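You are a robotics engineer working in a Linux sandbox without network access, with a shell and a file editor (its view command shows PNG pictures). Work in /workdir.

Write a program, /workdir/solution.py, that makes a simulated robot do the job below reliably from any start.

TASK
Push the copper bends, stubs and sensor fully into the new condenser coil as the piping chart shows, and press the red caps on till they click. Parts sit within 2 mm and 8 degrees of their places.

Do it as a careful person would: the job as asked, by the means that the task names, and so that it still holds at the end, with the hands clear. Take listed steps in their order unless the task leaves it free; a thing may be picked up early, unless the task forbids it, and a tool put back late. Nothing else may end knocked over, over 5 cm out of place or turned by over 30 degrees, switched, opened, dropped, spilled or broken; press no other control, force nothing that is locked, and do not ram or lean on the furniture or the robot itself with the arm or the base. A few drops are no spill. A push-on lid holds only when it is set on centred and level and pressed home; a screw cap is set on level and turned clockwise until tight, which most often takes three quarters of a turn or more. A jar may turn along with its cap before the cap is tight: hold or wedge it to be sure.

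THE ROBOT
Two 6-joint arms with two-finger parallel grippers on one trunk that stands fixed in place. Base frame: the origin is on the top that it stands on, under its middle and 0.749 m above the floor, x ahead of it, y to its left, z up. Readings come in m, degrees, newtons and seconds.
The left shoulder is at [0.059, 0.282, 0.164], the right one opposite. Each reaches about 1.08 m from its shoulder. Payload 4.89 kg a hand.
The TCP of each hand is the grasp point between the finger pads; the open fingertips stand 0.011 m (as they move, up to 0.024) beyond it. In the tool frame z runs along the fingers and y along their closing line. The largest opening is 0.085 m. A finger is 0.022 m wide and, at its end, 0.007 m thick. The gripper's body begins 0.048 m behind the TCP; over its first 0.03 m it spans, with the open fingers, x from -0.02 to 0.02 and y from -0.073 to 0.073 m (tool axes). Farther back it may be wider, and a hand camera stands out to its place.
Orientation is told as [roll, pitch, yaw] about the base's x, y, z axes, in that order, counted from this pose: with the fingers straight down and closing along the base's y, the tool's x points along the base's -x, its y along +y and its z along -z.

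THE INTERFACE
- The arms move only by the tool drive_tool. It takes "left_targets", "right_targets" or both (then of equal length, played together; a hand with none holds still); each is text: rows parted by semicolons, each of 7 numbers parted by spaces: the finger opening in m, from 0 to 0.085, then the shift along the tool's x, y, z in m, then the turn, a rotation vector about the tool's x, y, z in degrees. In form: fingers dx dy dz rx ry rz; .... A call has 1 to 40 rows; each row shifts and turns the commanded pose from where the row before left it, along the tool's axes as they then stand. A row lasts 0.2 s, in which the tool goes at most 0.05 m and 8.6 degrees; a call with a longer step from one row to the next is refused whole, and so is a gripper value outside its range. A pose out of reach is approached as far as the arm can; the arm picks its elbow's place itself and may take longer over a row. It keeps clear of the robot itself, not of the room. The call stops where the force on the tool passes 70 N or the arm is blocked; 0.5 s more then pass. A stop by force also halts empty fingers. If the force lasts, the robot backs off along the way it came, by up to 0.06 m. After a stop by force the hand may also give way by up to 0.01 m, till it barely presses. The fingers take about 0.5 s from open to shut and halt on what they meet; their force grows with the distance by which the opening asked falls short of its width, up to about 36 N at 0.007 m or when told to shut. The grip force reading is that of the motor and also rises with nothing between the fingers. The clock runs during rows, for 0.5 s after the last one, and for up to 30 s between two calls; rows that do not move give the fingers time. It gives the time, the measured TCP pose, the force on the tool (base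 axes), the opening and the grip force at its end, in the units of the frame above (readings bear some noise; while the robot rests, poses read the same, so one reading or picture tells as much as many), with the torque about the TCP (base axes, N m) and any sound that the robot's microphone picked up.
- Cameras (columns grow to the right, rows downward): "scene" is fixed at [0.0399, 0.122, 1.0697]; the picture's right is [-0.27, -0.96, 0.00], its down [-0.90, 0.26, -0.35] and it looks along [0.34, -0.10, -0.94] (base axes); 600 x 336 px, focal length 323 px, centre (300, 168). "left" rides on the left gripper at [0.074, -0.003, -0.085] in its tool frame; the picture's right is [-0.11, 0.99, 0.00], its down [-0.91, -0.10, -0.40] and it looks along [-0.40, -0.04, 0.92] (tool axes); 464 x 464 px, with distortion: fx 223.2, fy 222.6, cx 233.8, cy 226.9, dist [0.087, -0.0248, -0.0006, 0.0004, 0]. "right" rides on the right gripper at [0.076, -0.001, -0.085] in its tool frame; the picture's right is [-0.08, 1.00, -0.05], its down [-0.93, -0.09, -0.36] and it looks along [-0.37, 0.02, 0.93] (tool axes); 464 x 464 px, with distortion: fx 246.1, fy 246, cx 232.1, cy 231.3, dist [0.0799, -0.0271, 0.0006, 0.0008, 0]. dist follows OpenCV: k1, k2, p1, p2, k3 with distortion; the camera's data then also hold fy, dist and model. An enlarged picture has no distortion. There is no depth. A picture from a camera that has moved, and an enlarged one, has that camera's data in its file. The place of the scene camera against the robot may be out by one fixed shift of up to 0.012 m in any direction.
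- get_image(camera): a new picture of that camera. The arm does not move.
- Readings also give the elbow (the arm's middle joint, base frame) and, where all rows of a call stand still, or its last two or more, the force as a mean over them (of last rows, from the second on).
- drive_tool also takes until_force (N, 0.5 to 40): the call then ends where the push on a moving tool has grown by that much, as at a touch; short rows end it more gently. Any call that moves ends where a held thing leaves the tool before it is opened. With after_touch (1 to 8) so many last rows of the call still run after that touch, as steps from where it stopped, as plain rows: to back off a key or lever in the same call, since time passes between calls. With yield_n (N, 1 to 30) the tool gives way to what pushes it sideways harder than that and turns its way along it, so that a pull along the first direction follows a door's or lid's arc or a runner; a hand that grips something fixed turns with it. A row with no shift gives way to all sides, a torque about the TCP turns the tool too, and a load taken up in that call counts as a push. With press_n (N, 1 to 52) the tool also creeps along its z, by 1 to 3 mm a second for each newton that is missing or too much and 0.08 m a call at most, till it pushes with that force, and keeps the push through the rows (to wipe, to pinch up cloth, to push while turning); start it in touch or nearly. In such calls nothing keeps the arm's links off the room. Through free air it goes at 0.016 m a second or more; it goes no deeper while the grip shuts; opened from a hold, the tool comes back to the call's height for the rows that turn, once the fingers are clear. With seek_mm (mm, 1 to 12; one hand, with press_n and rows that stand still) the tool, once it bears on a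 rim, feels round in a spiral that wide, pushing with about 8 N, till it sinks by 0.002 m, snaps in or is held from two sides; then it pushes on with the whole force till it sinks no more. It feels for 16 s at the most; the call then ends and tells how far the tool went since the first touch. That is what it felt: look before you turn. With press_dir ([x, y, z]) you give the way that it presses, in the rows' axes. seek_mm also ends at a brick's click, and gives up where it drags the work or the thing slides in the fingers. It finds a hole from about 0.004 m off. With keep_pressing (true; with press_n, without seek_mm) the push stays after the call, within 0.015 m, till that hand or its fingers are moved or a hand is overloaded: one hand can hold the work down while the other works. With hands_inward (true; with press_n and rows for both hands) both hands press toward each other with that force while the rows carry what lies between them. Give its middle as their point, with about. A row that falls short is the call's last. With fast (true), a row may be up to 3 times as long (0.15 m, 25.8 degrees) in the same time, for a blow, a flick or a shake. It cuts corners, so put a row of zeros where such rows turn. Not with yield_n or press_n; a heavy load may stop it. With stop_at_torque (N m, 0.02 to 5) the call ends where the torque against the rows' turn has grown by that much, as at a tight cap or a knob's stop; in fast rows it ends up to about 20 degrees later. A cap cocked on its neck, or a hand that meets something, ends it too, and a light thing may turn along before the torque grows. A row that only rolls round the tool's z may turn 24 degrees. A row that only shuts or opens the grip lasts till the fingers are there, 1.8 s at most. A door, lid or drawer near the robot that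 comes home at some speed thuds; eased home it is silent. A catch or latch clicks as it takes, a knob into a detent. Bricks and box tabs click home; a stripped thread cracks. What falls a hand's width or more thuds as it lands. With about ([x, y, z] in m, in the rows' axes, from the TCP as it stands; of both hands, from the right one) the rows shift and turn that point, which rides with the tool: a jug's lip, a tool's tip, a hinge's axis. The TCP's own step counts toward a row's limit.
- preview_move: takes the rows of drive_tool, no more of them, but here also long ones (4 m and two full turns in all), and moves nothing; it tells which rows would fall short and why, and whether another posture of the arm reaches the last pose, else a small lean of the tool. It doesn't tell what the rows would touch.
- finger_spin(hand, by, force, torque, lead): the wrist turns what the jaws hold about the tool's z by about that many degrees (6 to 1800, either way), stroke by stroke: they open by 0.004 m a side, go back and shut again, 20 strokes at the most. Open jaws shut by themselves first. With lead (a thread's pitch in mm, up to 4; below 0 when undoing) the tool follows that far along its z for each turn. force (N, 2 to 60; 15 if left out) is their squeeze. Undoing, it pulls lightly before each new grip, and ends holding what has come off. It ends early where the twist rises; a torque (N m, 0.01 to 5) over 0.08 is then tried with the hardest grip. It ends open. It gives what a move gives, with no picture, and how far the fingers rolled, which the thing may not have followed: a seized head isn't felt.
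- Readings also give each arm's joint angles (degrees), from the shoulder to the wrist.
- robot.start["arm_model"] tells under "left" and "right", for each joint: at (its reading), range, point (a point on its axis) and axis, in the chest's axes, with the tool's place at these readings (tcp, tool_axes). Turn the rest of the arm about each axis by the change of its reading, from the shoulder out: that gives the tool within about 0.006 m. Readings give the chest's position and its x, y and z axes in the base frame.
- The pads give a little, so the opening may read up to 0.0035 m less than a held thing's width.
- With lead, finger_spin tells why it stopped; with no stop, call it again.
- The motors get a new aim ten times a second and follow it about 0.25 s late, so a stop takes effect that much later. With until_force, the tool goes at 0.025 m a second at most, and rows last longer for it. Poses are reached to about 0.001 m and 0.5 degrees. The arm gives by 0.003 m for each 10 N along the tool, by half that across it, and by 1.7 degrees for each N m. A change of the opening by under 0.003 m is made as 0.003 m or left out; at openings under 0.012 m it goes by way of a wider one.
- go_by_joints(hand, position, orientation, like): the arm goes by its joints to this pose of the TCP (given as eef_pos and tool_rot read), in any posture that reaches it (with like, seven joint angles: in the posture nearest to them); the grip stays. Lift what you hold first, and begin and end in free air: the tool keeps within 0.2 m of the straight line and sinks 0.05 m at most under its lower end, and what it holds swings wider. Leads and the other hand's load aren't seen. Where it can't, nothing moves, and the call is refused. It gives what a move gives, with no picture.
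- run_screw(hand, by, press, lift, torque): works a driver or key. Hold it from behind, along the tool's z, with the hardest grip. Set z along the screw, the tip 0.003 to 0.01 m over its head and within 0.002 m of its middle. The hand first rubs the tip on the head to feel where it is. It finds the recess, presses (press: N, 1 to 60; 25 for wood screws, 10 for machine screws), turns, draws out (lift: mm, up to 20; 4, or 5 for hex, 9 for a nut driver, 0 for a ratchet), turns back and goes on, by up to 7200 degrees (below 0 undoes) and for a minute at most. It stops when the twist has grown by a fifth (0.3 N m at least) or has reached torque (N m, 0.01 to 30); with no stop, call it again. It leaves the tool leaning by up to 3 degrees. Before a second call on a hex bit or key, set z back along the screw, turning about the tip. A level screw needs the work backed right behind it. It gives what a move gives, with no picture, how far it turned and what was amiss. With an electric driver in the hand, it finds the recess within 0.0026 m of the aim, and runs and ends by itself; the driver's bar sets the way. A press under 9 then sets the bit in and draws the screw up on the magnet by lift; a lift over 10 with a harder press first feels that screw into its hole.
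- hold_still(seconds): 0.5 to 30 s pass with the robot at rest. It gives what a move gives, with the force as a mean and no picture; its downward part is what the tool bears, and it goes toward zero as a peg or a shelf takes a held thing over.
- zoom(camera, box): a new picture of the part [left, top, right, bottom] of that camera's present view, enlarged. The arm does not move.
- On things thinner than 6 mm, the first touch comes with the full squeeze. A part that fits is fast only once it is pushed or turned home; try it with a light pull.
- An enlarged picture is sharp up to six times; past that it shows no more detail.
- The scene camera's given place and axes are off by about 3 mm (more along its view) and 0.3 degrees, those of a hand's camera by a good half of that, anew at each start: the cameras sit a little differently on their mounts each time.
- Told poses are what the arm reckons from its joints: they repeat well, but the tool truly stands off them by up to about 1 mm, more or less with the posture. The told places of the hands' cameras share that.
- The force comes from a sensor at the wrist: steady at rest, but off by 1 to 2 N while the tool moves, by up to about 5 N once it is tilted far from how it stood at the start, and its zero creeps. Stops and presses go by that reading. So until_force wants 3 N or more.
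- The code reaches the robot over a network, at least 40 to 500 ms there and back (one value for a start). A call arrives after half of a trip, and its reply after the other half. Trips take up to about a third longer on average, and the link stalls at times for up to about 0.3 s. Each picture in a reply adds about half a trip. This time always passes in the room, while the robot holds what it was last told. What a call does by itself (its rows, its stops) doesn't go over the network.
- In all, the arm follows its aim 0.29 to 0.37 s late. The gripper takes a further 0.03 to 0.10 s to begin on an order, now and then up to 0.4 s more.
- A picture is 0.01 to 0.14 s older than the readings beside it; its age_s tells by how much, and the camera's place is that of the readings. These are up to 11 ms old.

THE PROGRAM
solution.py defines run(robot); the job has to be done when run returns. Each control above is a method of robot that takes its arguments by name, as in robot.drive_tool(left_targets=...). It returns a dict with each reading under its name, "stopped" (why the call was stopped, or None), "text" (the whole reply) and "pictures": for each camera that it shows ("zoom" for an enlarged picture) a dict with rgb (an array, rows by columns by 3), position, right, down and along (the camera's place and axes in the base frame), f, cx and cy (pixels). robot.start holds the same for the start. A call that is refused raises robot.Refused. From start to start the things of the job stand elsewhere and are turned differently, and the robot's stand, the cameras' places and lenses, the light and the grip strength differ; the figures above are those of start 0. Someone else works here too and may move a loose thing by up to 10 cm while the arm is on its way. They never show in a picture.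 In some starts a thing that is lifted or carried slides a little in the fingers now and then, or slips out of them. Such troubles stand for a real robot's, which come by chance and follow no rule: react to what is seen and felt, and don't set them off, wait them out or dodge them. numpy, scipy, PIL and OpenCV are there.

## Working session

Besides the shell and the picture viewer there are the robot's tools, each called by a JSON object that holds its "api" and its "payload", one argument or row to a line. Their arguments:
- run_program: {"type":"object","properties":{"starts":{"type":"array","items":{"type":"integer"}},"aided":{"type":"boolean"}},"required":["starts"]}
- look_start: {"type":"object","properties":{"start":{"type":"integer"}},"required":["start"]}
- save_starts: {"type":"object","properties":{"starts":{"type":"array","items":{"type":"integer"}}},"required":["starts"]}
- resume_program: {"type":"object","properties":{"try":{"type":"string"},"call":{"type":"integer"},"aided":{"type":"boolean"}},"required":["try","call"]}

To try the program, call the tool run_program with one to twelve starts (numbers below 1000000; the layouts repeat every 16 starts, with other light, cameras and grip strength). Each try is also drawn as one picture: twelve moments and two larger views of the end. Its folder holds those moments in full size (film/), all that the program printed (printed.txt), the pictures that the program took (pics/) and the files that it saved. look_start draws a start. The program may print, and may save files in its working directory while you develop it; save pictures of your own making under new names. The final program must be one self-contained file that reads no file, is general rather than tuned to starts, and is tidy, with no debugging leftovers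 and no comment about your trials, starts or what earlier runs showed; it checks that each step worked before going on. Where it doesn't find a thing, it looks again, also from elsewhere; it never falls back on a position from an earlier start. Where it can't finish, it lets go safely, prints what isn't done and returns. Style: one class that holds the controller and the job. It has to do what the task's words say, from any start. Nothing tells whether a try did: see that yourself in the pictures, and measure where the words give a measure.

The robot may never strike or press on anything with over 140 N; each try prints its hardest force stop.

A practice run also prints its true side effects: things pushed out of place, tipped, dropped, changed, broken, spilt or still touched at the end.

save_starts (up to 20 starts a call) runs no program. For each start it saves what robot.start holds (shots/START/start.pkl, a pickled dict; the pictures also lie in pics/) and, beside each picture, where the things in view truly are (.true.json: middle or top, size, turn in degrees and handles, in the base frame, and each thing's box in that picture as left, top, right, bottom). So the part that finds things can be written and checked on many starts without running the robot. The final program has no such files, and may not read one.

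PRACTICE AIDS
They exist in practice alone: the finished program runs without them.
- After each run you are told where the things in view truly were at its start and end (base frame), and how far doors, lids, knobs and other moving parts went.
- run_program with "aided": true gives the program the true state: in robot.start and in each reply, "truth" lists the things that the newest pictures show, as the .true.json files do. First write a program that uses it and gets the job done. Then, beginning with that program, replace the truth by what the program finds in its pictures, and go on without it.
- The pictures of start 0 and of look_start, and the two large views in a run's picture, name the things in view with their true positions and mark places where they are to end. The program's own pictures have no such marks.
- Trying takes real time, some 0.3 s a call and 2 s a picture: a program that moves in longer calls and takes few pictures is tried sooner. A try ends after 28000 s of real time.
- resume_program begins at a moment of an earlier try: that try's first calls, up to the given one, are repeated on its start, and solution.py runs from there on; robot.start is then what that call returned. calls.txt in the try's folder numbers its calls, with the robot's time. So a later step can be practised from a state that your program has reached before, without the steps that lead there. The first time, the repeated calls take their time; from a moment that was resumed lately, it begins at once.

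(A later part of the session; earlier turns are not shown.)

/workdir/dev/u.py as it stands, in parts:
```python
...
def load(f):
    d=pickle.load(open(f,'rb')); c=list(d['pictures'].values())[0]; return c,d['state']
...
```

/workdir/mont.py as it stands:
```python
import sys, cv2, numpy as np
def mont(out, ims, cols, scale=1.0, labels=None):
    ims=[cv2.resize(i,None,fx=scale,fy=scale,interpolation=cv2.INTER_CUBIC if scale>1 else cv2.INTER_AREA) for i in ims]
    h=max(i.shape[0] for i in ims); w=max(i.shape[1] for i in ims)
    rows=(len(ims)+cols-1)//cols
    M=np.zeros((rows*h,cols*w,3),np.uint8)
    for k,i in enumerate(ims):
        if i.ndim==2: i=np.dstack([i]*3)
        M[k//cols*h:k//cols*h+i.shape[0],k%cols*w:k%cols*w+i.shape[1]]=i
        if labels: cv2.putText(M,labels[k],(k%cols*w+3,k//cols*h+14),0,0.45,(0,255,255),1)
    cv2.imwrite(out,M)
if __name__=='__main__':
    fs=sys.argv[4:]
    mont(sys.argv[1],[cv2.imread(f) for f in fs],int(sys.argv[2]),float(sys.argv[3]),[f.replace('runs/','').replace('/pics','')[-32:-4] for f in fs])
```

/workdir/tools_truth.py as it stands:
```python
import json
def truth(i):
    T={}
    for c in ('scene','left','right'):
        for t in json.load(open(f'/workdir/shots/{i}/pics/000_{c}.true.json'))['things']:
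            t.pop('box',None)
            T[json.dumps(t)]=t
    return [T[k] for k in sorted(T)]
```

```bash
cd /workdir; cat runs/031_start111/printed.txt | head -40; ls runs/031_start111; ls runs/031_start111/pics | wc -l; head -c 1500 runs/031_start111/calls.txt; grep -n -i -E "limit|blocked" runs/031_start111/calls.txt | cut -c1-250 | head -30
```

```text
Setback: no short bend is felt at front 12-back 12
Setback: the short bend is not seen well in the fingers
Setback: the short bend has slipped
Setback: the short bend has slipped
Setback: no short bend is felt at back 10-back 11
Setback: the short bend is not seen well in the fingers
Setback: the short bend at front 12-back 12 does not go home
Setback: the short bend at front 12-back 12 does not go home
Setback: the short bend at front 12-back 12 does not go home
Setback: the short bend at front 12-back 12 does not go home
Setback: what looked like a necked stub is none on a closer look
Setback: what looked like a tall bend is none on a closer look
Setback: what looked like a cap is none on a closer look
Setback: what looked like a necked stub is none on a closer look
Setback: the tall bend has slipped
Setback: the tall bend is not seen well in the fingers
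Setback: the tall bend has slipped
Setback: the left hand has no clear way
Setback: the necked stub is not seen well in the fingers
Setback: the necked stub is not seen well in the fingers
Setback: the necked stub is not seen well in the fingers
Setback: the necked stub is not seen well in the fingers
Setback: what looked like a necked stub is none on a closer look
Setback: the left hand was held up
Setback: the left hand was held up
Setback: the left hand was held up
Setback: the left hand was held up
Setback: the left hand was held up
Setback: the left hand was held up
Setback: the left hand was held up
Setback: the left hand was held up
Setback: the left hand was held up
Setback: the left hand was held up
Setback: the left hand was held up
Setback: the left hand was held up
Setback: the left hand was held up
Setback: the left hand was held up
Setback: the right hand was held up
Setback: the short bend at front 12-back 12 does not go home
Setback: the short bend at front 12-back 12 does not go home
calls.txt
film
film.png
pics
printed.txt
solution.py
1318
1 2.3 s drive_tool
2 4.1 s drive_tool
3 6.3 s drive_tool
4 6.7 s get_image
5 10.6 s drive_tool
6 13.1 s drive_tool
7 13.5 s get_image
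8 16.4 s drive_tool
9 16.8 s zoom
10 20.3 s drive_tool
11 20.6 s zoom
12 21.4 s get_image
13 25.7 s drive_tool
14 26.1 s zoom
15 26.7 s get_image
16 31.0 s drive_tool
17 31.4 s zoom
18 34.8 s drive_tool
19 35.2 s zoom
20 38.1 s drive_tool
21 38.5 s zoom
22 40.8 s drive_tool
23 42.5 s drive_tool
24 44.4 s drive_tool
25 47.7 s drive_tool
26 49.5 s drive_tool
27 51.1 s drive_tool
28 52.6 s drive_tool
29 54.2 s drive_tool
30 55.4 s drive_tool
31 56.6 s drive_tool
32 62.1 s drive_tool
33 63.3 s drive_tool
34 64.6 s drive_tool
35 68.4 s drive_tool
36 68.8 s zoom
37 73.2 s drive_tool
38 73.6 s zoom
39 74.2 s get_image
40 78.4 s drive_tool
41 78.8 s zoom
42 79.5 s get_image
43 83.7 s drive_tool
44 84.1 s zoom
45 87.5 s drive_tool
46 87.9 s zoom
47 90.8 s drive_tool
48 91.2 s zoom
49 93.7 s drive_tool
50 95.5 s drive_tool
51 97.4 s drive_tool
52 100.8 s drive_tool
53 102.6 s drive_tool
54 104.3 s drive_tool
55 105.9 s drive_tool
56 108.2 s drive_tool
57 110.2 s drive_tool
58 110.6 s get_image
59 113.3 s drive_tool
60 113.7 s get_image
61 116.0 s drive_tool
62 116.4 s get_image
63 118.6 s drive_tool
64 119.0 s get_image
65 121.3 s drive_tool
66 121.7 s get_image
67 124.0 s drive_tool
68 124.4 s get_image
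69 127.7 s drive_tool
70 128.2 s get_image
71 130.4 s drive_tool
72 134.4 s drive_tool
73 134.8 s get_image
74 137.2 s drive_tool
75 137.7 s get_image
7
```

View /workdir/runs/031_start111/film.png

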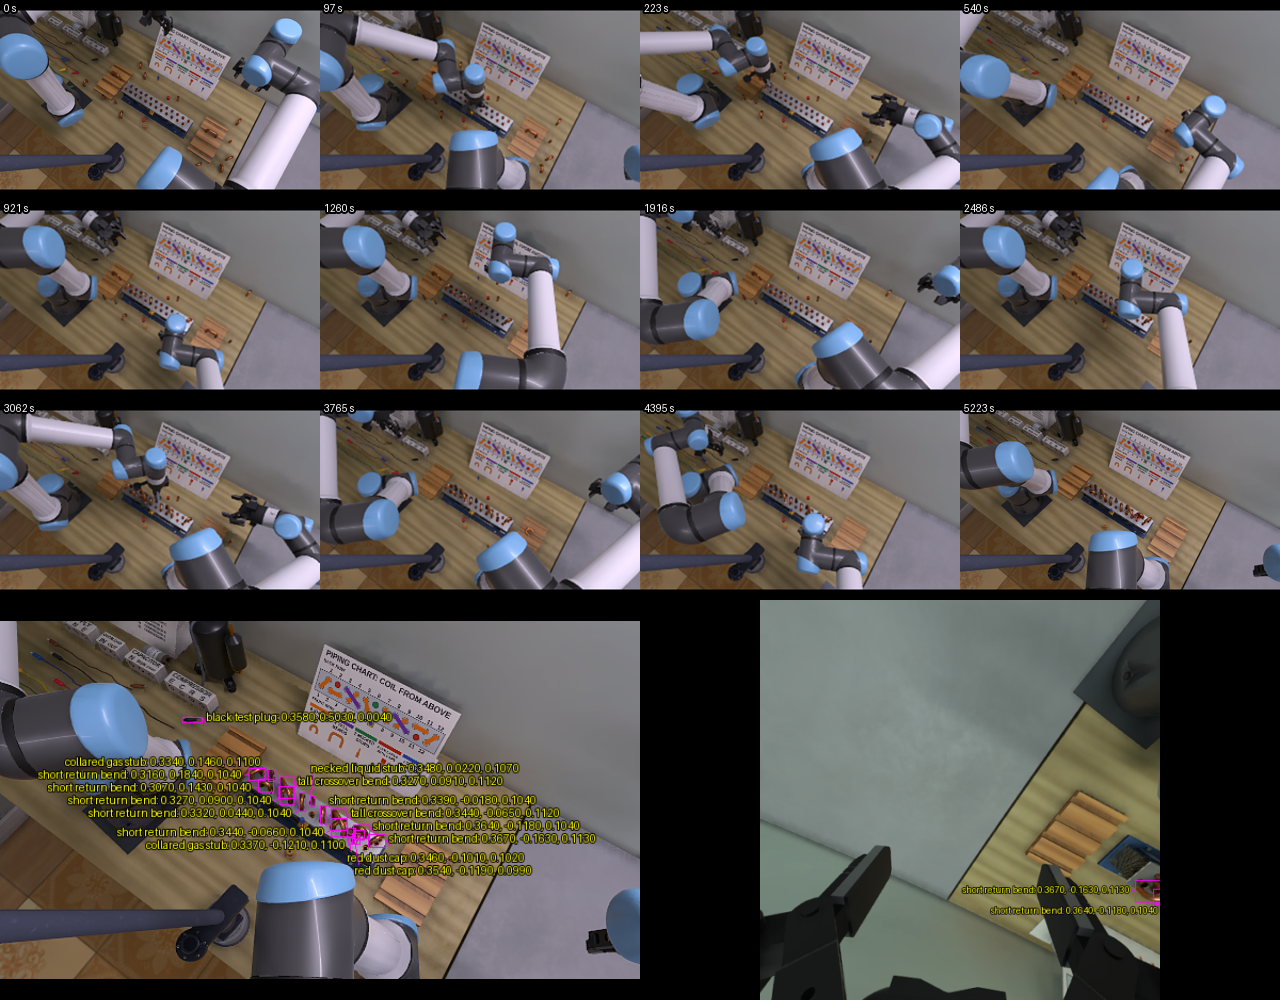

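```bash
cd /workdir/dev; cat build.sh; cat hooks.py; ./build.sh "MAXT=900; MAXSET=4"
```

```text
#!/bin/bash
# build.sh [python statement appended]
cd /workdir; cat dev/main.py dev/hooks.py > solution.py; echo "$1" >> solution.py; python3 -m py_compile solution.py


# ---- development hooks (not part of the final program)
import pickle, time, traceback, copy
np.set_printoptions(precision=4, suppress=True, linewidth=220)
TN = {"short": "short return", "tall": "tall cross", "necked": "necked", "collared": "collared", "sensor": "coil sensor", "cap": "dust cap"}
LOG = []
MAXSET, MAXT = 14, 2000
INJECT = {}; FORCEDRAG = {}
def log(*a):
    LOG.append(' '.join(str(x) for x in a))
    open('log.txt', 'a').write(LOG[-1] + '\n')
def mm(v): return np.round(np.asarray(v) * 1000, 1)
class Rec:
    def __init__(s, r): s.r = r; s.start = r.start; s.Refused = r.Refused; s.truth = r.start.get('truth') or []; s.n = 0; s.pics = 0
    def __getattr__(s, name):
        def f(**kw):
            rep = getattr(s.r, name)(**kw); s.n += 1
            if name in ('zoom', 'get_image'): s.truth = rep.get('truth') or []; s.pics += 1
            if rep.get('stopped') and 'as much as was asked' not in rep['stopped']: log('   STOP call', s.n, rep['stopped'][:200])
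            if name == 'drive_tool':
                ex = [l for l in rep['text'].split('\n') if not l.startswith(('left_', 'right_', 'right joints', 'left joints', 'chest', 't:', 'stopped', 'stops so far', 'hardest press'))]
                if ex: log('   NOTE call', s.n, 't', rep['t'], str(ex)[:300])
            return rep
        return f
def slim(views): return [SimpleNamespace(**{k: ((v * 255).astype(np.uint8) if k == 'seen' else v) for k, v in vars(w).items() if k not in ('warm', 'red', 'blue', 'ground', 'warmth', 'light')}) for w in views]
class Dev(CoilFitter):
    k = 0
    def dump(s, tag, **kw):
        s.k += 1
        kw['self'] = {k: v for k, v in vars(s).items() if k != 'robot'}
        kw['self']['state'] = {k: v for k, v in s.state.items() if k != 'pictures'}
        kw['truth'] = s.robot.truth; kw['call'] = s.robot.n
        kw['self']['lens'] = {k: SimpleNamespace(**dict(vars(v), rgb=np.zeros(v.rgb.shape[:2] + (0,)))) for k, v in s.lens.items()}
        pickle.dump(kw, open('%03d_%s.pkl' % (s.k, tag), 'wb'))
    def true(s, kind, p):
        c = [t for t in s.robot.truth if TN[kind] in t['name']]
        if not c: return None
        t = min(c, key=lambda t: norm(np.array(t['centre']) - p))
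        return t if norm(np.array(t['centre']) - p) < 0.03 else None
    def cmp(s, kind, T):
        p = apply(T, s.shape(kind).middle); t = s.true(kind, p)
        tilt = np.degrees(np.arccos(np.clip(T[2, 2], -1, 1))); yaw = np.degrees(np.arctan2(T[1, 0], T[0, 0]))
        o = f'{kind} at {mm(p)} tilt {tilt:.1f}'
        if t: o += f' ERR {mm(p - t["centre"])} truetilt {t["tilt"]}' + (f' dyaw {(yaw - t["yaw"] + 90) % 180 - 90:.1f}' if kind in SPAN else '')
        return o
    def fit_coil(s, views, coil, rim_height=None):
        s.dump('coil', views=views, coil=coil, rim=rim_height)
        r = super().fit_coil(views, coil, rim_height); log('coil', r[0], mm(r[1][:3, 3]), turn_of(r[1]), rim_height); return r
    def locate_chart(s, view):
        s.dump('chart', views=[view]); r = super().locate_chart(view); log('chart', apply(inv(s.work), r[0][0, 9:12]), s.decode_chart(r[1]) is not None); return r
    def find_parts(s, views):
        s.dump('survey', views=slim(views)); t = time.process_time()
        r = super().find_parts(views)
        log('survey', s.k, 'call', s.robot.n, 'cpu %.1f' % (time.process_time() - t))
        for p in r: log('    S %.2f' % p.quality, s.cmp(p.kind, p.pose))
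        return r
    def fit_held(s, views):
        r = super().fit_held(views); s.dump('held', views=slim(views), result=r); d = r.pose @ inv(s.held.pose)
        log('  held', s.k, 'q %.2f' % r.quality, 'foot moved', mm((r.pose - s.held.pose)[:3, 3]), np.round(turn_of(d), 1), s.cmp(r.kind, s.tool(s.worker) @ r.pose)); return r
    def fit_resting(s, point, views):
        r = super().fit_resting(point, views); s.dump('fit', views=slim(views), point=point, result=r)
        log('  fit', s.k, len(views), 'q %.2f' % r.quality, s.cmp(r.kind, r.pose)); return r
    def handle(s, part, kinds):
        log('HANDLE', part.kind, mm(s.middle(part)), 'call', s.robot.n, 't', s.state['t'], 'cpu %.0f' % time.process_time())
        return super().handle(part, kinds)
    def pick(s, part, grip):
        log('  pick', grip.hand, 'w', mm(grip.width), 'cost %.1f' % grip.cost, 'tooltilt %.0f' % np.degrees(np.arccos(min(1, -grip.tool[2, 2]))), 'room', mm(s.room(grip, s.obstacles(but=part))), 'q', np.round(joints_for(grip.hand, grip.tool)), 'call', s.robot.n)
        super().pick(part, grip); log('  picked', mm(s.state[grip.hand + '_opening']), 't', s.state['t'])
    def measure_held(s, hand):
        k = s.held.kind; r = np.random.default_rng(int(s.state['t'] * 100))
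        if INJECT.get(k) and not s.held.measured and r.random() < INJECT[k].pop():
            try: way = s.route(hand, s.easiest(hand, [(0, s.work @ downward((0.12, SIDE[hand] * .04, .24), y)) for y in (35, -35, 145, -145)], 0, .02)) or []
            except RuntimeError: way = []
            way = way[:int(r.random() ** 2 * len(way))]
            while way and abs(apply(inv(s.work), way[-1][:3, 3])[0]) < .06 and abs(apply(inv(s.work), way[-1][:3, 3])[1]) < .22: way.pop()
            if way: s.go(hand, *way)
            w = s.held.width; s.held = None; s.set_gap(hand, w + .01); s.drive(hand, np.zeros((3, 6))); s.nset -= 1
            raise s.missing('INJECTED drop of ' + k + ' at %s' % mm(apply(inv(s.work), s.tool(hand)[:3, 3])))
        return super().measure_held(hand)
    def plan_drag(s, part):
        r = super().plan_drag(part); log('  DRAG', r[0], 'tooltilt %.0f' % np.degrees(np.arccos(min(1, -r[1][2, 2]))), mm(r[2]), 'call', s.robot.n); return r
    def plan_grip(s, part):
        if part.pose[2, 2] < .5 and FORCEDRAG.get(part.kind): FORCEDRAG[part.kind] -= 1; return None
        return super().plan_grip(part)
    def feel_down(s, hand, goal, force):
        r = super().feel_down(hand, goal, force); log('  feel', mm(s.tool(hand)[:3, 3] - (s.tgt if s.tgt is not None else goal)[:3, 3]), s.state[hand + '_wrist_force']); return r
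    tgt = None
    def insert(s, placing):
        log('  insert', placing.slot.label, 'tooltilt %.0f' % np.degrees(np.arccos(min(1, -placing.tool[2, 2]))), 'room', mm(s.room(placing, s.obstacles())), 'call', s.robot.n); s.tgt = placing.tool
        try: r = super().insert(placing)
        finally: s.tgt = None
        if not r: log('  INSERT FAILED')
        return r
    def set_down(s, rest):
        log('  SETDOWN', mm(rest.pose[:3, 3]), 'upright' if rest.pose[2, 2] > .9 else 'lying', 'call', s.robot.n); return super().set_down(rest)
    top = None
    def press(s, hand, force):
        a = s.tool(hand)[:3, 3]; c = s.clicks; r = super().press(hand, force)
        if s.top is not None: log('  press', s.pk, hand, 'from', mm(a - s.top), 'to', mm(s.tool(hand)[:3, 3] - s.top), s.state[hand + '_wrist_force'], 'click' if s.clicks > c else '')
        return r
    def press_home(s, hand, slot):
        s.top = apply(s.seat(hand, slot), (0, 0, HEIGHT[slot.kind] * s.scale + fingertip(0))); s.pk = slot.kind
        try: return super().press_home(hand, slot)
        finally: s.top = None
    nset = 0
    def attempt(s, step, *a):
        if s.nset > MAXSET or s.state['t'] > MAXT: raise KeyError('abort')
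        try: step(*a); return True
        except (RuntimeError, ValueError, cv2.error) as e:
            s.nset += 1
            log('SETBACK', e, 'call', s.robot.n, 't', s.state['t'], [f.name for f in traceback.extract_tb(e.__traceback__)][1:]); s.dump('setback'); return False
    def final(s):
        if not s.robot.truth or not s.slots: return
        seen = {}
        for h, y in (('left', 0.1), ('right', -0.1)):
            s.set_gap(h, WIDE); s.travel(h, s.work @ downward((0.0, y, 0.25)))
            for dy in (-0.05, 0.05):
                s.look(h, apply(s.work, (0, y + dy, 0.1)), 0.08)
                for i, sl in enumerate(s.slots):
                    t = s.true(sl.kind, apply(s.work @ sl.pose, s.shape(sl.kind).middle))
                    if t: seen[i] = t
        for i, sl in enumerate(s.slots):
            t = seen.get(i)
            log('FINAL', sl.kind, sl.label, *((mm(t['centre'] - apply(s.work @ sl.pose, s.shape(sl.kind).middle)), t['tilt'], t['foot_top_z']) if t else ['MISSING']))
def run(robot):
    t = time.time(); d = Dev(Rec(robot))
    try:
        d.run(); log('END', sum(s.home for s in d.slots), 'calls', d.robot.n, 'pics', d.robot.pics, 't', d.state['t'], 'real %.0f cpu %.0f' % (time.time() - t, time.process_time()))
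        d.final()
    except Exception:
        log(traceback.format_exc()); print('CRASH'); d.dump('crash')
```

{"api": "run_program", "payload": {
  "starts": [111],
  "aided": true
}}

```text
start 111: the program ran to its end; ended at 928 s after 455 calls; force stops 0; side effects: none; picture: runs/032_start111/film.png
truly, at the start (base frame, m): short return bend middle [0.2, 0.138, 0.017], turned 37.0 degrees; short return bend middle [0.459, 0.201, 0.017], turned -145.0 degrees; short return bend middle [0.206, 0.429, 0.017], turned 19.0 degrees; short return bend middle [0.495, 0.267, 0.017], turned -148.0 degrees; short return bend middle [0.308, -0.419, 0.017], turned 37.0 degrees; short return bend middle [0.249, -0.324, 0.017], turned -29.0 degrees; short return bend middle [0.373, -0.423, 0.017], turned 155.0 degrees; short return bend middle [0.564, -0.359, 0.017], turned -179.0 degrees; tall crossover bend middle [0.346, 0.32, 0.033], turned -84.0 degrees; necked liquid stub middle [0.229, 0.211, 0.02], turned 156.0 degrees; collared gas stub middle [0.208, 0.277, 0.023], turned 172.0 degrees; tall crossover bend middle [0.414, -0.286, 0.033], turned -84.0 degrees; necked liquid stub middle [0.445, -0.382, 0.02], turned -38.0 degrees; collared gas stub middle [0.459, -0.037, 0.023], turned -59.0 degrees; blue coil sensor middle [0.491, 0.128, 0.019], turned 26.0 degrees; red dust cap middle [0.252, 0.03, 0.006], turned 109.0 degrees
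truly, at the end (base frame, m): short return bend middle [0.332, 0.043, 0.104], turned 36.0 degrees; short return bend middle [0.327, 0.091, 0.104], turned 156.0 degrees; short return bend middle [0.316, 0.184, 0.104], turned -24.0 degrees; short return bend middle [0.307, 0.143, 0.104], turned 96.0 degrees; short return bend middle [0.607, -0.319, 0.017], turned 2.0 degrees; short return bend middle [0.368, -0.163, 0.1], turned -22.0 degrees; short return bend middle [0.227, -0.161, 0.017], turned -178.0 degrees; short return bend middle [0.198, 0.118, 0.017], turned -178.0 degrees; tall crossover bend middle [0.346, 0.32, 0.033], turned -84.0 degrees; necked liquid stub middle [0.229, 0.211, 0.02], turned 156.0 degrees; collared gas stub middle [0.208, 0.277, 0.023], turned 172.0 degrees; necked liquid stub middle [0.445, -0.382, 0.02], turned -38.0 degrees; collared gas stub middle [0.459, -0.037, 0.023], turned -59.0 degrees; blue coil sensor middle [0.491, 0.128, 0.019], turned 26.0 degrees; red dust cap middle [0.252, 0.03, 0.006], turned 109.0 degrees; red dust cap middle [0.436, 0.011, 0.006], turned -62.0 degrees
CRASH
```

```bash
cd /workdir; cp dev/main.py solution.py; cut -c1-220 runs/032_start111/log.txt | grep -v "^    S " | head -150
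```

```text
coil [0.3355 0.0133 0.0943 6.2811 1.0114] [-0.  0. -0.] [-0.0034  0.0806 -0.0937] None
coil [0.3358 0.0124 0.0945 6.431  1.0114] [-0.   0.6  0.2] [ 0.0332 -0.1528 -0.2446] None
  feel [-0.1  0.1  9. ] [0.6, 0.1, 0.7]
coil [0.3358 0.0124 0.0936 6.4311 1.0113] [0.  0.2 1.1] [ 0.0349 -0.1483 -0.2433] 0.09358571608492267
coil [0.3358 0.0131 0.0963 6.4243 1.0112] [-0.3 -0.7 -0.2] [-0.0008 -0.0325 -0.1765] None
  feel [ 0.4 -0.4  7.6] [-0.1, 0.2, -0.5]
coil [0.3358 0.0131 0.0939 6.4195 1.0112] [-0.3 -1.8  1.8] [ 0.0052 -0.0431 -0.182 ] 0.09388571608492266
chart [ 0.2856 -0.0019  0.1256] True
survey 7 call 82 cpu 14.7
HANDLE short [206.6 429.   16.3] call 82 t 147.3 cpu 18
  fit 8 2 q 0.96 short at [205.7 429.2  16.4] tilt 0.6 ERR [-0.3  0.2 -0.6] truetilt 0 dyaw -0.1
  pick left w 12.1 cost 0.8 tooltilt 30 room 8.7 q [-40. -19. 152. 104. 101. -18.] call 86
  picked 12.2 t 187.1
  held 9 q 0.86 foot moved [-0.4 -0.3 -0.6] [-0.   0.3 -0.2] short at [455.1  70.7 209.7] tilt 29.7 ERR [0.1 0.7 0.7] truetilt 30 dyaw 0.5
  insert front 1-back 1 tooltilt 30 room 10.3 call 97
  feel [0.5 0.1 0.4] [0.5, -1.0, 0.7]
  press short left from [-0.4 -0.1 -0. ] to [-2.2  1.  -0.8] [-10.9, 2.6, 48.9] 
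HANDLE short [495.3 267.4  16.3] call 111 t 230.2 cpu 21
  fit 10 2 q 0.94 short at [495.4 267.8  16.1] tilt 0.6 ERR [ 0.4  0.8 -0.9] truetilt 0 dyaw 0.4
  pick left w 12.1 cost -0.7 tooltilt 1 room 28.0 q [  2.  11. 127. 138.  90.  34.] call 115
  picked 12.2 t 252.0
  held 11 q 0.87 foot moved [-0.5 -0.3 -0.4] [ 0.1 -0.7 -0.1] short at [451.   66.3 208. ] tilt 0.7 ERR [ 1.   0.3 -0. ] truetilt 1 dyaw 0.6
  insert front 2-front 3 tooltilt 1 room 15.0 call 125
  feel [ 0.7 -0.3 -0. ] [0.0, 0.2, -0.1]
  press short left from [-0.1  0.3 -0.2] to [-0.3  0.9 -1.1] [-5.2, 1.1, 49.4] 
HANDLE short [458.8 201.   16.3] call 139 t 287.9 cpu 23
  fit 12 2 q 0.95 short at [458.8 201.3  16.4] tilt 0.8 ERR [-0.2  0.3 -0.6] truetilt 0 dyaw -0.8
  pick left w 12.1 cost -0.5 tooltilt 1 room 41.3 q [ 12.  10. 129. 139.  91.  46.] call 143
  picked 12.2 t 309.8
  held 13 q 0.88 foot moved [-0.1 -0.1 -0.1] [0.4 0.5 0.2] short at [450.9  65.6 207.9] tilt 0.6 ERR [ 0.9  0.6 -0.1] truetilt 1 dyaw 0.3
  insert front 4-back 4 tooltilt 1 room 14.5 call 153
  feel [ 0.1 -0.3  0.3] [0.3, -0.5, 0.1]
  press short left from [ 0.  -0.1 -0.4] to [-1.2  1.4 -0.9] [-8.6, 3.5, 50.3] 
HANDLE short [199.6 137.5  16.3] call 168 t 345.6 cpu 25
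  fit 14 2 q 0.95 short at [200.2 138.5  16.4] tilt 0.1 ERR [ 0.2  0.5 -0.6] truetilt 0 dyaw -0.5
  pick left w 12.1 cost -0.3 tooltilt 0 room 22.5 q [ 38. -10. 149. 139.  90.  75.] call 172
  picked 12.2 t 369.8
  held 15 q 0.88 foot moved [-0.5 -0.4 -0.4] [ 0.5 -0.1  0.3] short at [450.4  66.1 208.2] tilt 0.4 ERR [0.4 0.1 0.2] truetilt 1 dyaw -0.5
  insert front 6-back 5 tooltilt 0 room 15.1 call 182
  feel [ 0.  -0.4 -0.7] [-0.8, 0.2, 0.1]
  press short left from [-0.4 -0.4 -0.1] to [-1.2  0.8 -0.9] [-5.6, 2.7, 50.5] 
HANDLE short [ 247.5 -325.9   16.3] call 197 t 409.5 cpu 27
  fit 16 2 q 0.91 short at [ 248.7 -324.6   16.6] tilt 0.4 ERR [-0.3 -0.6 -0.4] truetilt 0 dyaw -0.3
  pick right w 12.1 cost 0.3 tooltilt 15 room 9.7 q [-18. -26. 154. 113.  87.  11.] call 201
  picked 12.2 t 430.7
  held 17 q 0.92 foot moved [13.8 -0.8 -0.6] [0.8 0.2 1.5] short at [449.9  -7.6 208. ] tilt 15.1 ERR [-12.1   6.4  -0. ] truetilt 16 dyaw -1.3
  insert front 12-back 12 tooltilt 15 room 8.8 call 213
  INSERT FAILED
  held 18 q 0.90 foot moved [-1.7 -0.1 -3.2] [-0.1 -3.8  0.2] short at [452.4 -21.  211.6] tilt 18.6 ERR [-9.6 -9.  -0.4] truetilt 19 dyaw -1.6
  insert front 12-back 12 tooltilt 19 room 5.0 call 220
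  feel [ 1.  -0.2  1.2] [0.8, -0.2, 1.1]
SETBACK no short bend is felt at front 12-back 12 call 229 t 478.3 ['handle', 'handle', 'press_home', 'press_home']
survey 20 call 255 cpu 12.5
HANDLE short [ 371.4 -423.9   16.3] call 255 t 520.0 cpu 43
  fit 21 2 q 0.92 short at [ 372.5 -423.1   16.3] tilt 0.3 ERR [-0.5 -0.1 -0.7] truetilt 0 dyaw -0.6
  pick right w 12.1 cost -1.2 tooltilt 0 room 21.8 q [-26. -10. 149. 139.  90.  -0.] call 259
  picked 12.2 t 558.6
  held 22 q 0.93 foot moved [13.9 -0.3  0.1] [0.3 0.8 1.8] short at [447.3  -7.2 207.9] tilt 0.5 ERR [-11.7   6.8  -0.1] truetilt 0 dyaw -2.3
  insert front 12-back 12 tooltilt 1 room 14.7 call 270
  INSERT FAILED
  held 23 q 0.93 foot moved [-0.1 -0.2 -0. ] [ 0.1 -0.2  0.4] short at [448.6 -22.8 207.5] tilt 0.9 ERR [-9.4 -9.8 -0.5] truetilt 1 dyaw -1.8
  insert front 12-back 12 tooltilt 1 room 14.6 call 277
  INSERT FAILED
  held 24 q 0.91 foot moved [-0.6  0.7 -0.4] [-0.5  0.  -0.1] short at [450.4 -22.1 207.4] tilt 0.7 ERR [-9.6 -8.1 -0.6] truetilt 1 dyaw -1.7
  insert front 12-back 12 tooltilt 0 room 14.4 call 284
  INSERT FAILED
  SETDOWN [ 214.6 -161.6   -2.2] upright call 287
  feel [-0.3  0.1  4.6] [0.1, 0.3, 0.6]
HANDLE short [ 307.8 -419.5   20.3] call 292 t 611.9 cpu 46
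  fit 25 2 q 0.93 short at [ 308.2 -419.7   16.7] tilt 0.4 ERR [ 0.2 -0.7 -0.3] truetilt 0 dyaw -0.5
  pick right w 12.1 cost -1.1 tooltilt 0 room 6.2 q [-32. -26. 157. 131.  90. -69.] call 296
  picked 12.2 t 638.3
  held 26 q 0.49 foot moved [13.5 -0.5  0.3] [0.4 1.8 1.3] short at [450.4 -22.1 207.1] tilt 1.7 ERR [-9.6 -9.1  0.1] truetilt 1 dyaw -2.0
SETBACK the short bend is not seen well in the fingers call 306 t 647.2 ['handle', 'handle', 'measure_held', 'measure_held']
  SETDOWN [ 588.  -260.4   -2.2] upright call 306
  feel [0.6 0.  5.4] [0.1, 0.0, 0.6]
HANDLE short [ 562.8 -359.9   16.3] call 311 t 659.5 cpu 48
  fit 28 2 q 0.94 short at [ 563.5 -359.9   15.8] tilt 0.3 ERR [-0.5 -0.9 -1.2] truetilt 0 dyaw 0.0
  pick right w 12.1 cost -1.0 tooltilt 0 room 56.7 q [ -9.  16. 120. 137.  90. -10.] call 315
  picked 12.2 t 677.3
  held 29 q 0.93 foot moved [13.7 -0.8 -0.2] [0.7 0.7 1.7] short at [447.7  -7.7 208.4] tilt 1.2 ERR [-12.3   6.3   0.4] truetilt 0 dyaw -1.9
  insert front 12-back 12 tooltilt 1 room 14.2 call 325
  INSERT FAILED
  held 30 q 0.92 foot moved [ 0.4  0.4 -0.1] [-0.7  0.   0.5] short at [449.  -22.5 207.7] tilt 0.8 ERR [-10.   -9.5  -0.3] truetilt 0 dyaw -1.6
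  insert front 12-back 12 tooltilt 1 room 14.4 call 332
  INSERT FAILED
  held 31 q 0.91 foot moved [-0.9  0.1 -1.6] [-0.1 -1.9  0.1] short at [449.  -22.5 209.3] tilt 1.1 ERR [-10.   -9.5  -0.7] truetilt 2 dyaw -1.6
  insert front 12-back 12 tooltilt 1 room 12.5 call 339
  INSERT FAILED
  SETDOWN [183.3 116.7  -2.2] upright call 342
  feel [0.5 0.3 5.2] [0.5, -0.5, 0.2]
HANDLE short [ 588.  -260.4   16.3] call 347 t 726.3 cpu 51
  fit 32 2 q 0.95 short at [ 588.9 -261.    16. ] tilt 0.3 ERR [-0.1 -0.  -1. ] truetilt 0 dyaw -0.0
  pick right w 12.1 cost -0.8 tooltilt 0 room 43.6 q [  3.  21. 113. 134.  90.   3.] call 351
  picked 12.2 t 749.1
  held 33 q 0.93 foot moved [13.6 -0.7 -0.3] [0.8 0.4 1.6] short at [447.9  -7.8 208.3] tilt 0.6 ERR [-12.1   6.2  -0.7] truetilt 1 dyaw -2.1
  insert front 12-back 12 tooltilt 1 room 14.3 call 361
  INSERT FAILED
  held 34 q 0.92 foot moved [-0.1  0.4 -0.5] [-0.4 -0.1  0.6] short at [448.9 -21.8 208.8] tilt 0.4 ERR [-10.1  -8.8  -0.2] truetilt 1 dyaw -1.6
  insert front 12-back 12 tooltilt 0 room 14.2 call 368
  INSERT FAILED
  held 35 q 0.92 foot moved [ 0.1 -0.1 -0.3] [0.3 0.3 0.1] short at [449.1 -21.5 208. ] tilt 0.8 ERR [-9.9 -9.5 -0. ] truetilt 1 dyaw -1.9
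  insert front 12-back 12 tooltilt 1 room 14.1 call 375
  INSERT FAILED
  SETDOWN [ 594.7 -320.1   -2.2] upright call 378
  feel [-0.9 -1.6  4.8] [0.4, 0.0, 0.4]
HANDLE short [ 594.7 -320.1   16.3] call 383 t 797.0 cpu 54
  fit 36 2 q 0.94 short at [ 607.1 -321.3   15.9] tilt 0.6 ERR [ 0.1 -0.3 -1.1] truetilt 0 dyaw -0.4
  pick right w 12.1 cost -0.9 tooltilt 1 room 60.2 q [ -4.  21. 113. 135.  90.  -6.] call 387
  picked 12.2 t 814.7
  held 37 q 0.93 foot moved [13.7 -1.  -0.4] [1.  1.2 1.6] short at [447.   -7.4 209. ] tilt 1.5 ERR [-12.    5.6  -0. ] truetilt 1 dyaw -2.2
  insert front 12-back 12 tooltilt 2 room 14.5 call 397
  INSERT FAILED
  held 38 q 0.92 foot moved [ 0.1  0.4 -0.5] [-0.4 -0.3  0.5] short at [449.1 -22.7 208.8] tilt 1.3 ERR [-9.9 -8.7 -0.2] truetilt 1 dyaw -1.7
  insert front 12-back 12 tooltilt 1 room 14.3 call 404
  INSERT FAILED
  held 39 q 0.92 foot moved [ 0.2 -0.2 -0.1] [0.3 0.2 0. ] short at [449.2 -23.1 208.8] tilt 1.3 ERR [-9.8 -9.1 -0.2] truetilt 1 dyaw -1.9
  insert front 12-back 12 tooltilt 2 room 14.4 call 411
  INSERT FAILED
  SETDOWN [ 594.7 -320.1   -2.2] upright call 414
  feel [0.7 0.6 4.5] [0.2, -0.1, 0.2]
HANDLE short [ 594.7 -320.1   16.3] call 419 t 863.2 cpu 56
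  fit 40 2 q 0.94 short at [ 608.8 -318.8   15.8] tilt 0.7 ERR [-0.2  0.2 -1.2] truetilt 0 dyaw -0.6
  pick right w 12.1 cost 0.7 tooltilt 14 room 24.3 q [ -3.  28.  98. 112.  91.  -5.] call 423
  picked 12.2 t 881.1
  held 41 q 0.91 foot moved [12.9 -0.4 -0.9] [0.5 1.4 1.2] short at [446.9  -5.  209.7] tilt 13.6 ERR [-10.1   6.   -0.3] truetilt 14 dyaw -0.7
  insert front 12-back 12 tooltilt 14 room 8.7 call 433
  INSERT FAILED
  held 42 q 0.90 foot moved [ 1.1 -0.4 -0.1] [ 0.2 -0.4  0.4] short at [446.7 -25.1 209.6] tilt 14.1 ERR [-10.3  -9.1  -0.4] truetilt 15 dyaw -1.1
  insert front 12-back 12 tooltilt 14 room 8.7 call 440
  INSERT FAILED
  held 43 q 0.90 foot moved [-0.4 -0.1 -0.2] [-0.1 -0.2  0.2] short at [446.7 -24.6 209.5] tilt 14.2 ERR [-9.3 -8.6  0.5] truetilt 15 dyaw -1.4
  insert front 12-back 12 tooltilt 14 room 8.7 call 447
  INSERT FAILED
  SETDOWN [ 594.7 -320.1   -2.2] upright call 450
  feel [-0.   0.1  7.8] [1.0, -0.5, 0.9]
Traceback (most recent call last):
  File "solution.py", line 1970, in run
    d.run(); log('END', sum(s.home for s in d.slots), 'calls', d.robot.n, 'pics', d.robot.pics, 't', d.state['t'], 'real %.0f cpu %.0f' % (time.time() - t, time.process_time()))
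    ~~~~~^^
  File "solution.py", line 1829, in run
    self.do_stage(kinds)
    ~~~~~~~~~~~~~^^^^^^^
  File "solution.py", line 1822, in do_stage
    elif not self.attempt(found[0], *found[1]):
             ~~~~~~~~~~~~^^^^^^^^^^^^^^^^^^^^^
  File "solution.py", line 1949, in attempt
    if s.nset > MAXSET or s.state['t'] > MAXT: raise KeyError('abort')
                                               ^^^^^^^^^^^^^^^^^^^^^^^
KeyError: 'abort'
```

```bash
cd /workdir/dev; cat off.py; cat regh.py; ls ../runs/032_start111 | head -60; ls -d ../runs/*/ | while read d; do n=$(ls $d/*held.pkl 2>/dev/null | wc -l); [ $n -gt 0 ] && echo -n "$(basename $d):$n "; done; df -h /workdir | tail -1
```

```text
import sys, os; os.environ['OMP_NUM_THREADS']='1'; os.environ['OPENBLAS_NUM_THREADS']='1'
sys.path[:0]=['/workdir/dev','/workdir']
import pickle, glob, time, json
import main as M
from main import *
from mont import mont
from tools_truth import truth
np.set_printoptions(precision=4, suppress=True, linewidth=220)
def mm(v): return np.round(np.asarray(v) * 1000, 1)
KN={"short return bend":"short","tall crossover bend":"tall","necked liquid stub":"necked","collared gas stub":"collared","blue coil sensor":"sensor","red dust cap":"cap"}
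def layout(i):
    P=[]
    for s in range(i%16,56,16):
        for t in truth(s):
            if t['name'] in KN and all(norm(np.array(t['centre'])-p['centre'])>.01 for p in P): P.append(t)
    return P
def fresh(s):
    return CoilFitter(SimpleNamespace(start=pickle.load(open(f'/workdir/shots/{s}/start.pkl','rb'))))
def undump(f):
    d=pickle.load(open(f,'rb')); c=CoilFitter.__new__(CoilFitter); c.__dict__.update(d['self'])
    if c.chart is not None and c.chart.shape==(4,4): c.board=c.chart; c.chart=moved(c.chart,boxes(CHART))
    for v in d.get('views',[]):
        if hasattr(v,'seen'): v.seen=(v.seen/255).astype(np.float32)
    return c,d
_W={}
def balances(f):
    dd=os.path.dirname(f)
    if dd not in _W:
        L=[undump(g) for g in sorted(glob.glob(dd+'/*_coil.pkl'))]; L=[(c,d) for c,d in L if d['rim'] is not None]
        B={(h,'zoom'):c.tone_of(d['views']) for h,(c,d) in zip(('right','left'),L)}
        c,d=undump(sorted(glob.glob(dd+'/*_survey.pkl'))[0])
        for h in SIDE: B[h,'whole']=c.tone_of([v for v in d['views'] if abs(c.lens[h].focal[0]-v.focal[0])<.01][:2])
        _W[dd]=B
    return _W[dd]
def load(f):
    """undump with the colours marked"""
    c,d=undump(f); c.random=np.random.default_rng(0)
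    if not getattr(c,'tone',None): c.tone=balances(f)
    if '_survey' in f:
        for v in d['views']: c.mark_parts(v,v.camera[:3,3]*[1,1,0]+[.075,0,0],*c.tone[min(SIDE,key=lambda h:abs(c.lens[h].focal[0]-v.focal[0])),'whole'])
    elif '_held' in f:
        for v in d['views']:
            c.mark_held(v,np.array([0,0,.03]),*c.tone[OTHER[c.worker],'zoom'])
            v.seen=1-ramp(np.percentile(v.light,70)-v.light,.3,.5)*(1-np.maximum(v.warm,v.blue))
    elif '_fit' in f:
        if 'point' not in d: d['point']=np.mean([apply(fr,c.shape(k).middle) for k,fr in d['guesses']],0)
        h=min(SIDE,key=lambda h:norm((c.tool(h)@c.mount[h]-d['views'][-1].camera)[:3,3]))
        for v in d['views']: c.mark_parts(v,d['point'],*c.tone[h,'zoom'])
    return c,d
"""reg.py tag runs..: store results of all fits for comparing"""
from off import *
from multiprocessing import Pool
def one(f):
    c,d=load(f)
    if '_held' in f:
        r=c.fit_held(d['views']); p=apply(c.tool(c.worker),c.middle(r))
    else:
        r=c.fit_resting(d['point'],d['views']); p=c.middle(r)
    L=[t for t in d['truth'] if t['name'] in KN]; t=min(L,key=lambda t:norm(t['centre']-p),default=None)
    t=t if t and norm(t['centre']-p)<.025 else None
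    return f[8:-4],(r.kind,float(r.quality),p,r.pose,t)
if __name__=='__main__':
    fs=sorted(sum((glob.glob(f'../runs/{a}/*_held.pkl') for a in sys.argv[2:]),[]))
    pickle.dump(dict(Pool(2).imap(one,fs)),open(f'reg_{sys.argv[1]}.pk','wb'))
001_coil.pkl
002_coil.pkl
003_coil.pkl
004_coil.pkl
005_coil.pkl
006_chart.pkl
007_survey.pkl
008_fit.pkl
009_held.pkl
010_fit.pkl
011_held.pkl
012_fit.pkl
013_held.pkl
014_fit.pkl
015_held.pkl
016_fit.pkl
017_held.pkl
018_held.pkl
019_setback.pkl
020_survey.pkl
021_fit.pkl
022_held.pkl
023_held.pkl
024_held.pkl
025_fit.pkl
026_held.pkl
027_setback.pkl
028_fit.pkl
029_held.pkl
030_held.pkl
031_held.pkl
032_fit.pkl
033_held.pkl
034_held.pkl
035_held.pkl
036_fit.pkl
037_held.pkl
038_held.pkl
039_held.pkl
040_fit.pkl
041_held.pkl
042_held.pkl
043_held.pkl
044_crash.pkl
calls.txt
film
film.png
log.txt
pics
printed.txt
solution.py
010_start0:17 012_start1:27 012_start12:17 012_start2:69 012_start4:130 012_start5:22 012_start6:15 012_start7:16 012_start8:22 014_start13:18 014_start14:17 014_start16:13 014_start17:27 014_start18:23 014_start20:23 014_start21:27 014_start22:17 014_start23:29 014_start26:39 014_start27:20 014_start31:17 015_start14:21 015_start16:20 015_start20:23 015_start21:10 015_start26:21 015_start27:17 016_start19:23 016_start21:21 016_start24:16 016_start25:19 016_start28:23 016_start29:12 017_start30:16 017_start32:19 017_start33:17 017_start34:17 017_start35:19 017_start36:19 017_start37:19 017_start38:17 017_start39:19 017_start42:19 017_start43:17 017_start45:18 018_start40:17 018_start41:17 018_start44:17 018_start46:17 018_start47:19 018_start48:16 018_start51:17 018_start52:18 018_start53:19 018_start58:19 018_start59:17 018_start62:17 021_start68:21 021_start69:20 023_start69:2 025_start81:17 027_start75:4 027_start79:8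 027_start82:6 027_start84:9 027_start88:6 027_start90:6 027_start91:6 027_start92:4 027_start93:5 027_start94:5 027_start95:8 032_start111:22 /dev/vda        252G   16G   66G  19% /
```

```bash
cd /workdir/dev; cat > h1.py <<'E'
import pickle,sys,glob,numpy as np,cv2
rows=[]
for k in sys.argv[2:]:
    d=pickle.load(open(glob.glob(f'../runs/{sys.argv[1]}/{int(k):03d}_*.pkl')[0],'rb'))
    rows.append(np.hstack([cv2.resize(v.rgb,(400,400)) for v in d['views']]+[cv2.resize(np.dstack([v.seen]*3),(400,400)) for v in d['views']]))
cv2.imwrite('../pics/a.png',np.vstack(rows)[...,::-1])
E
python3 h1.py 032_start111 15 17 26
```

```text
(no output)
```

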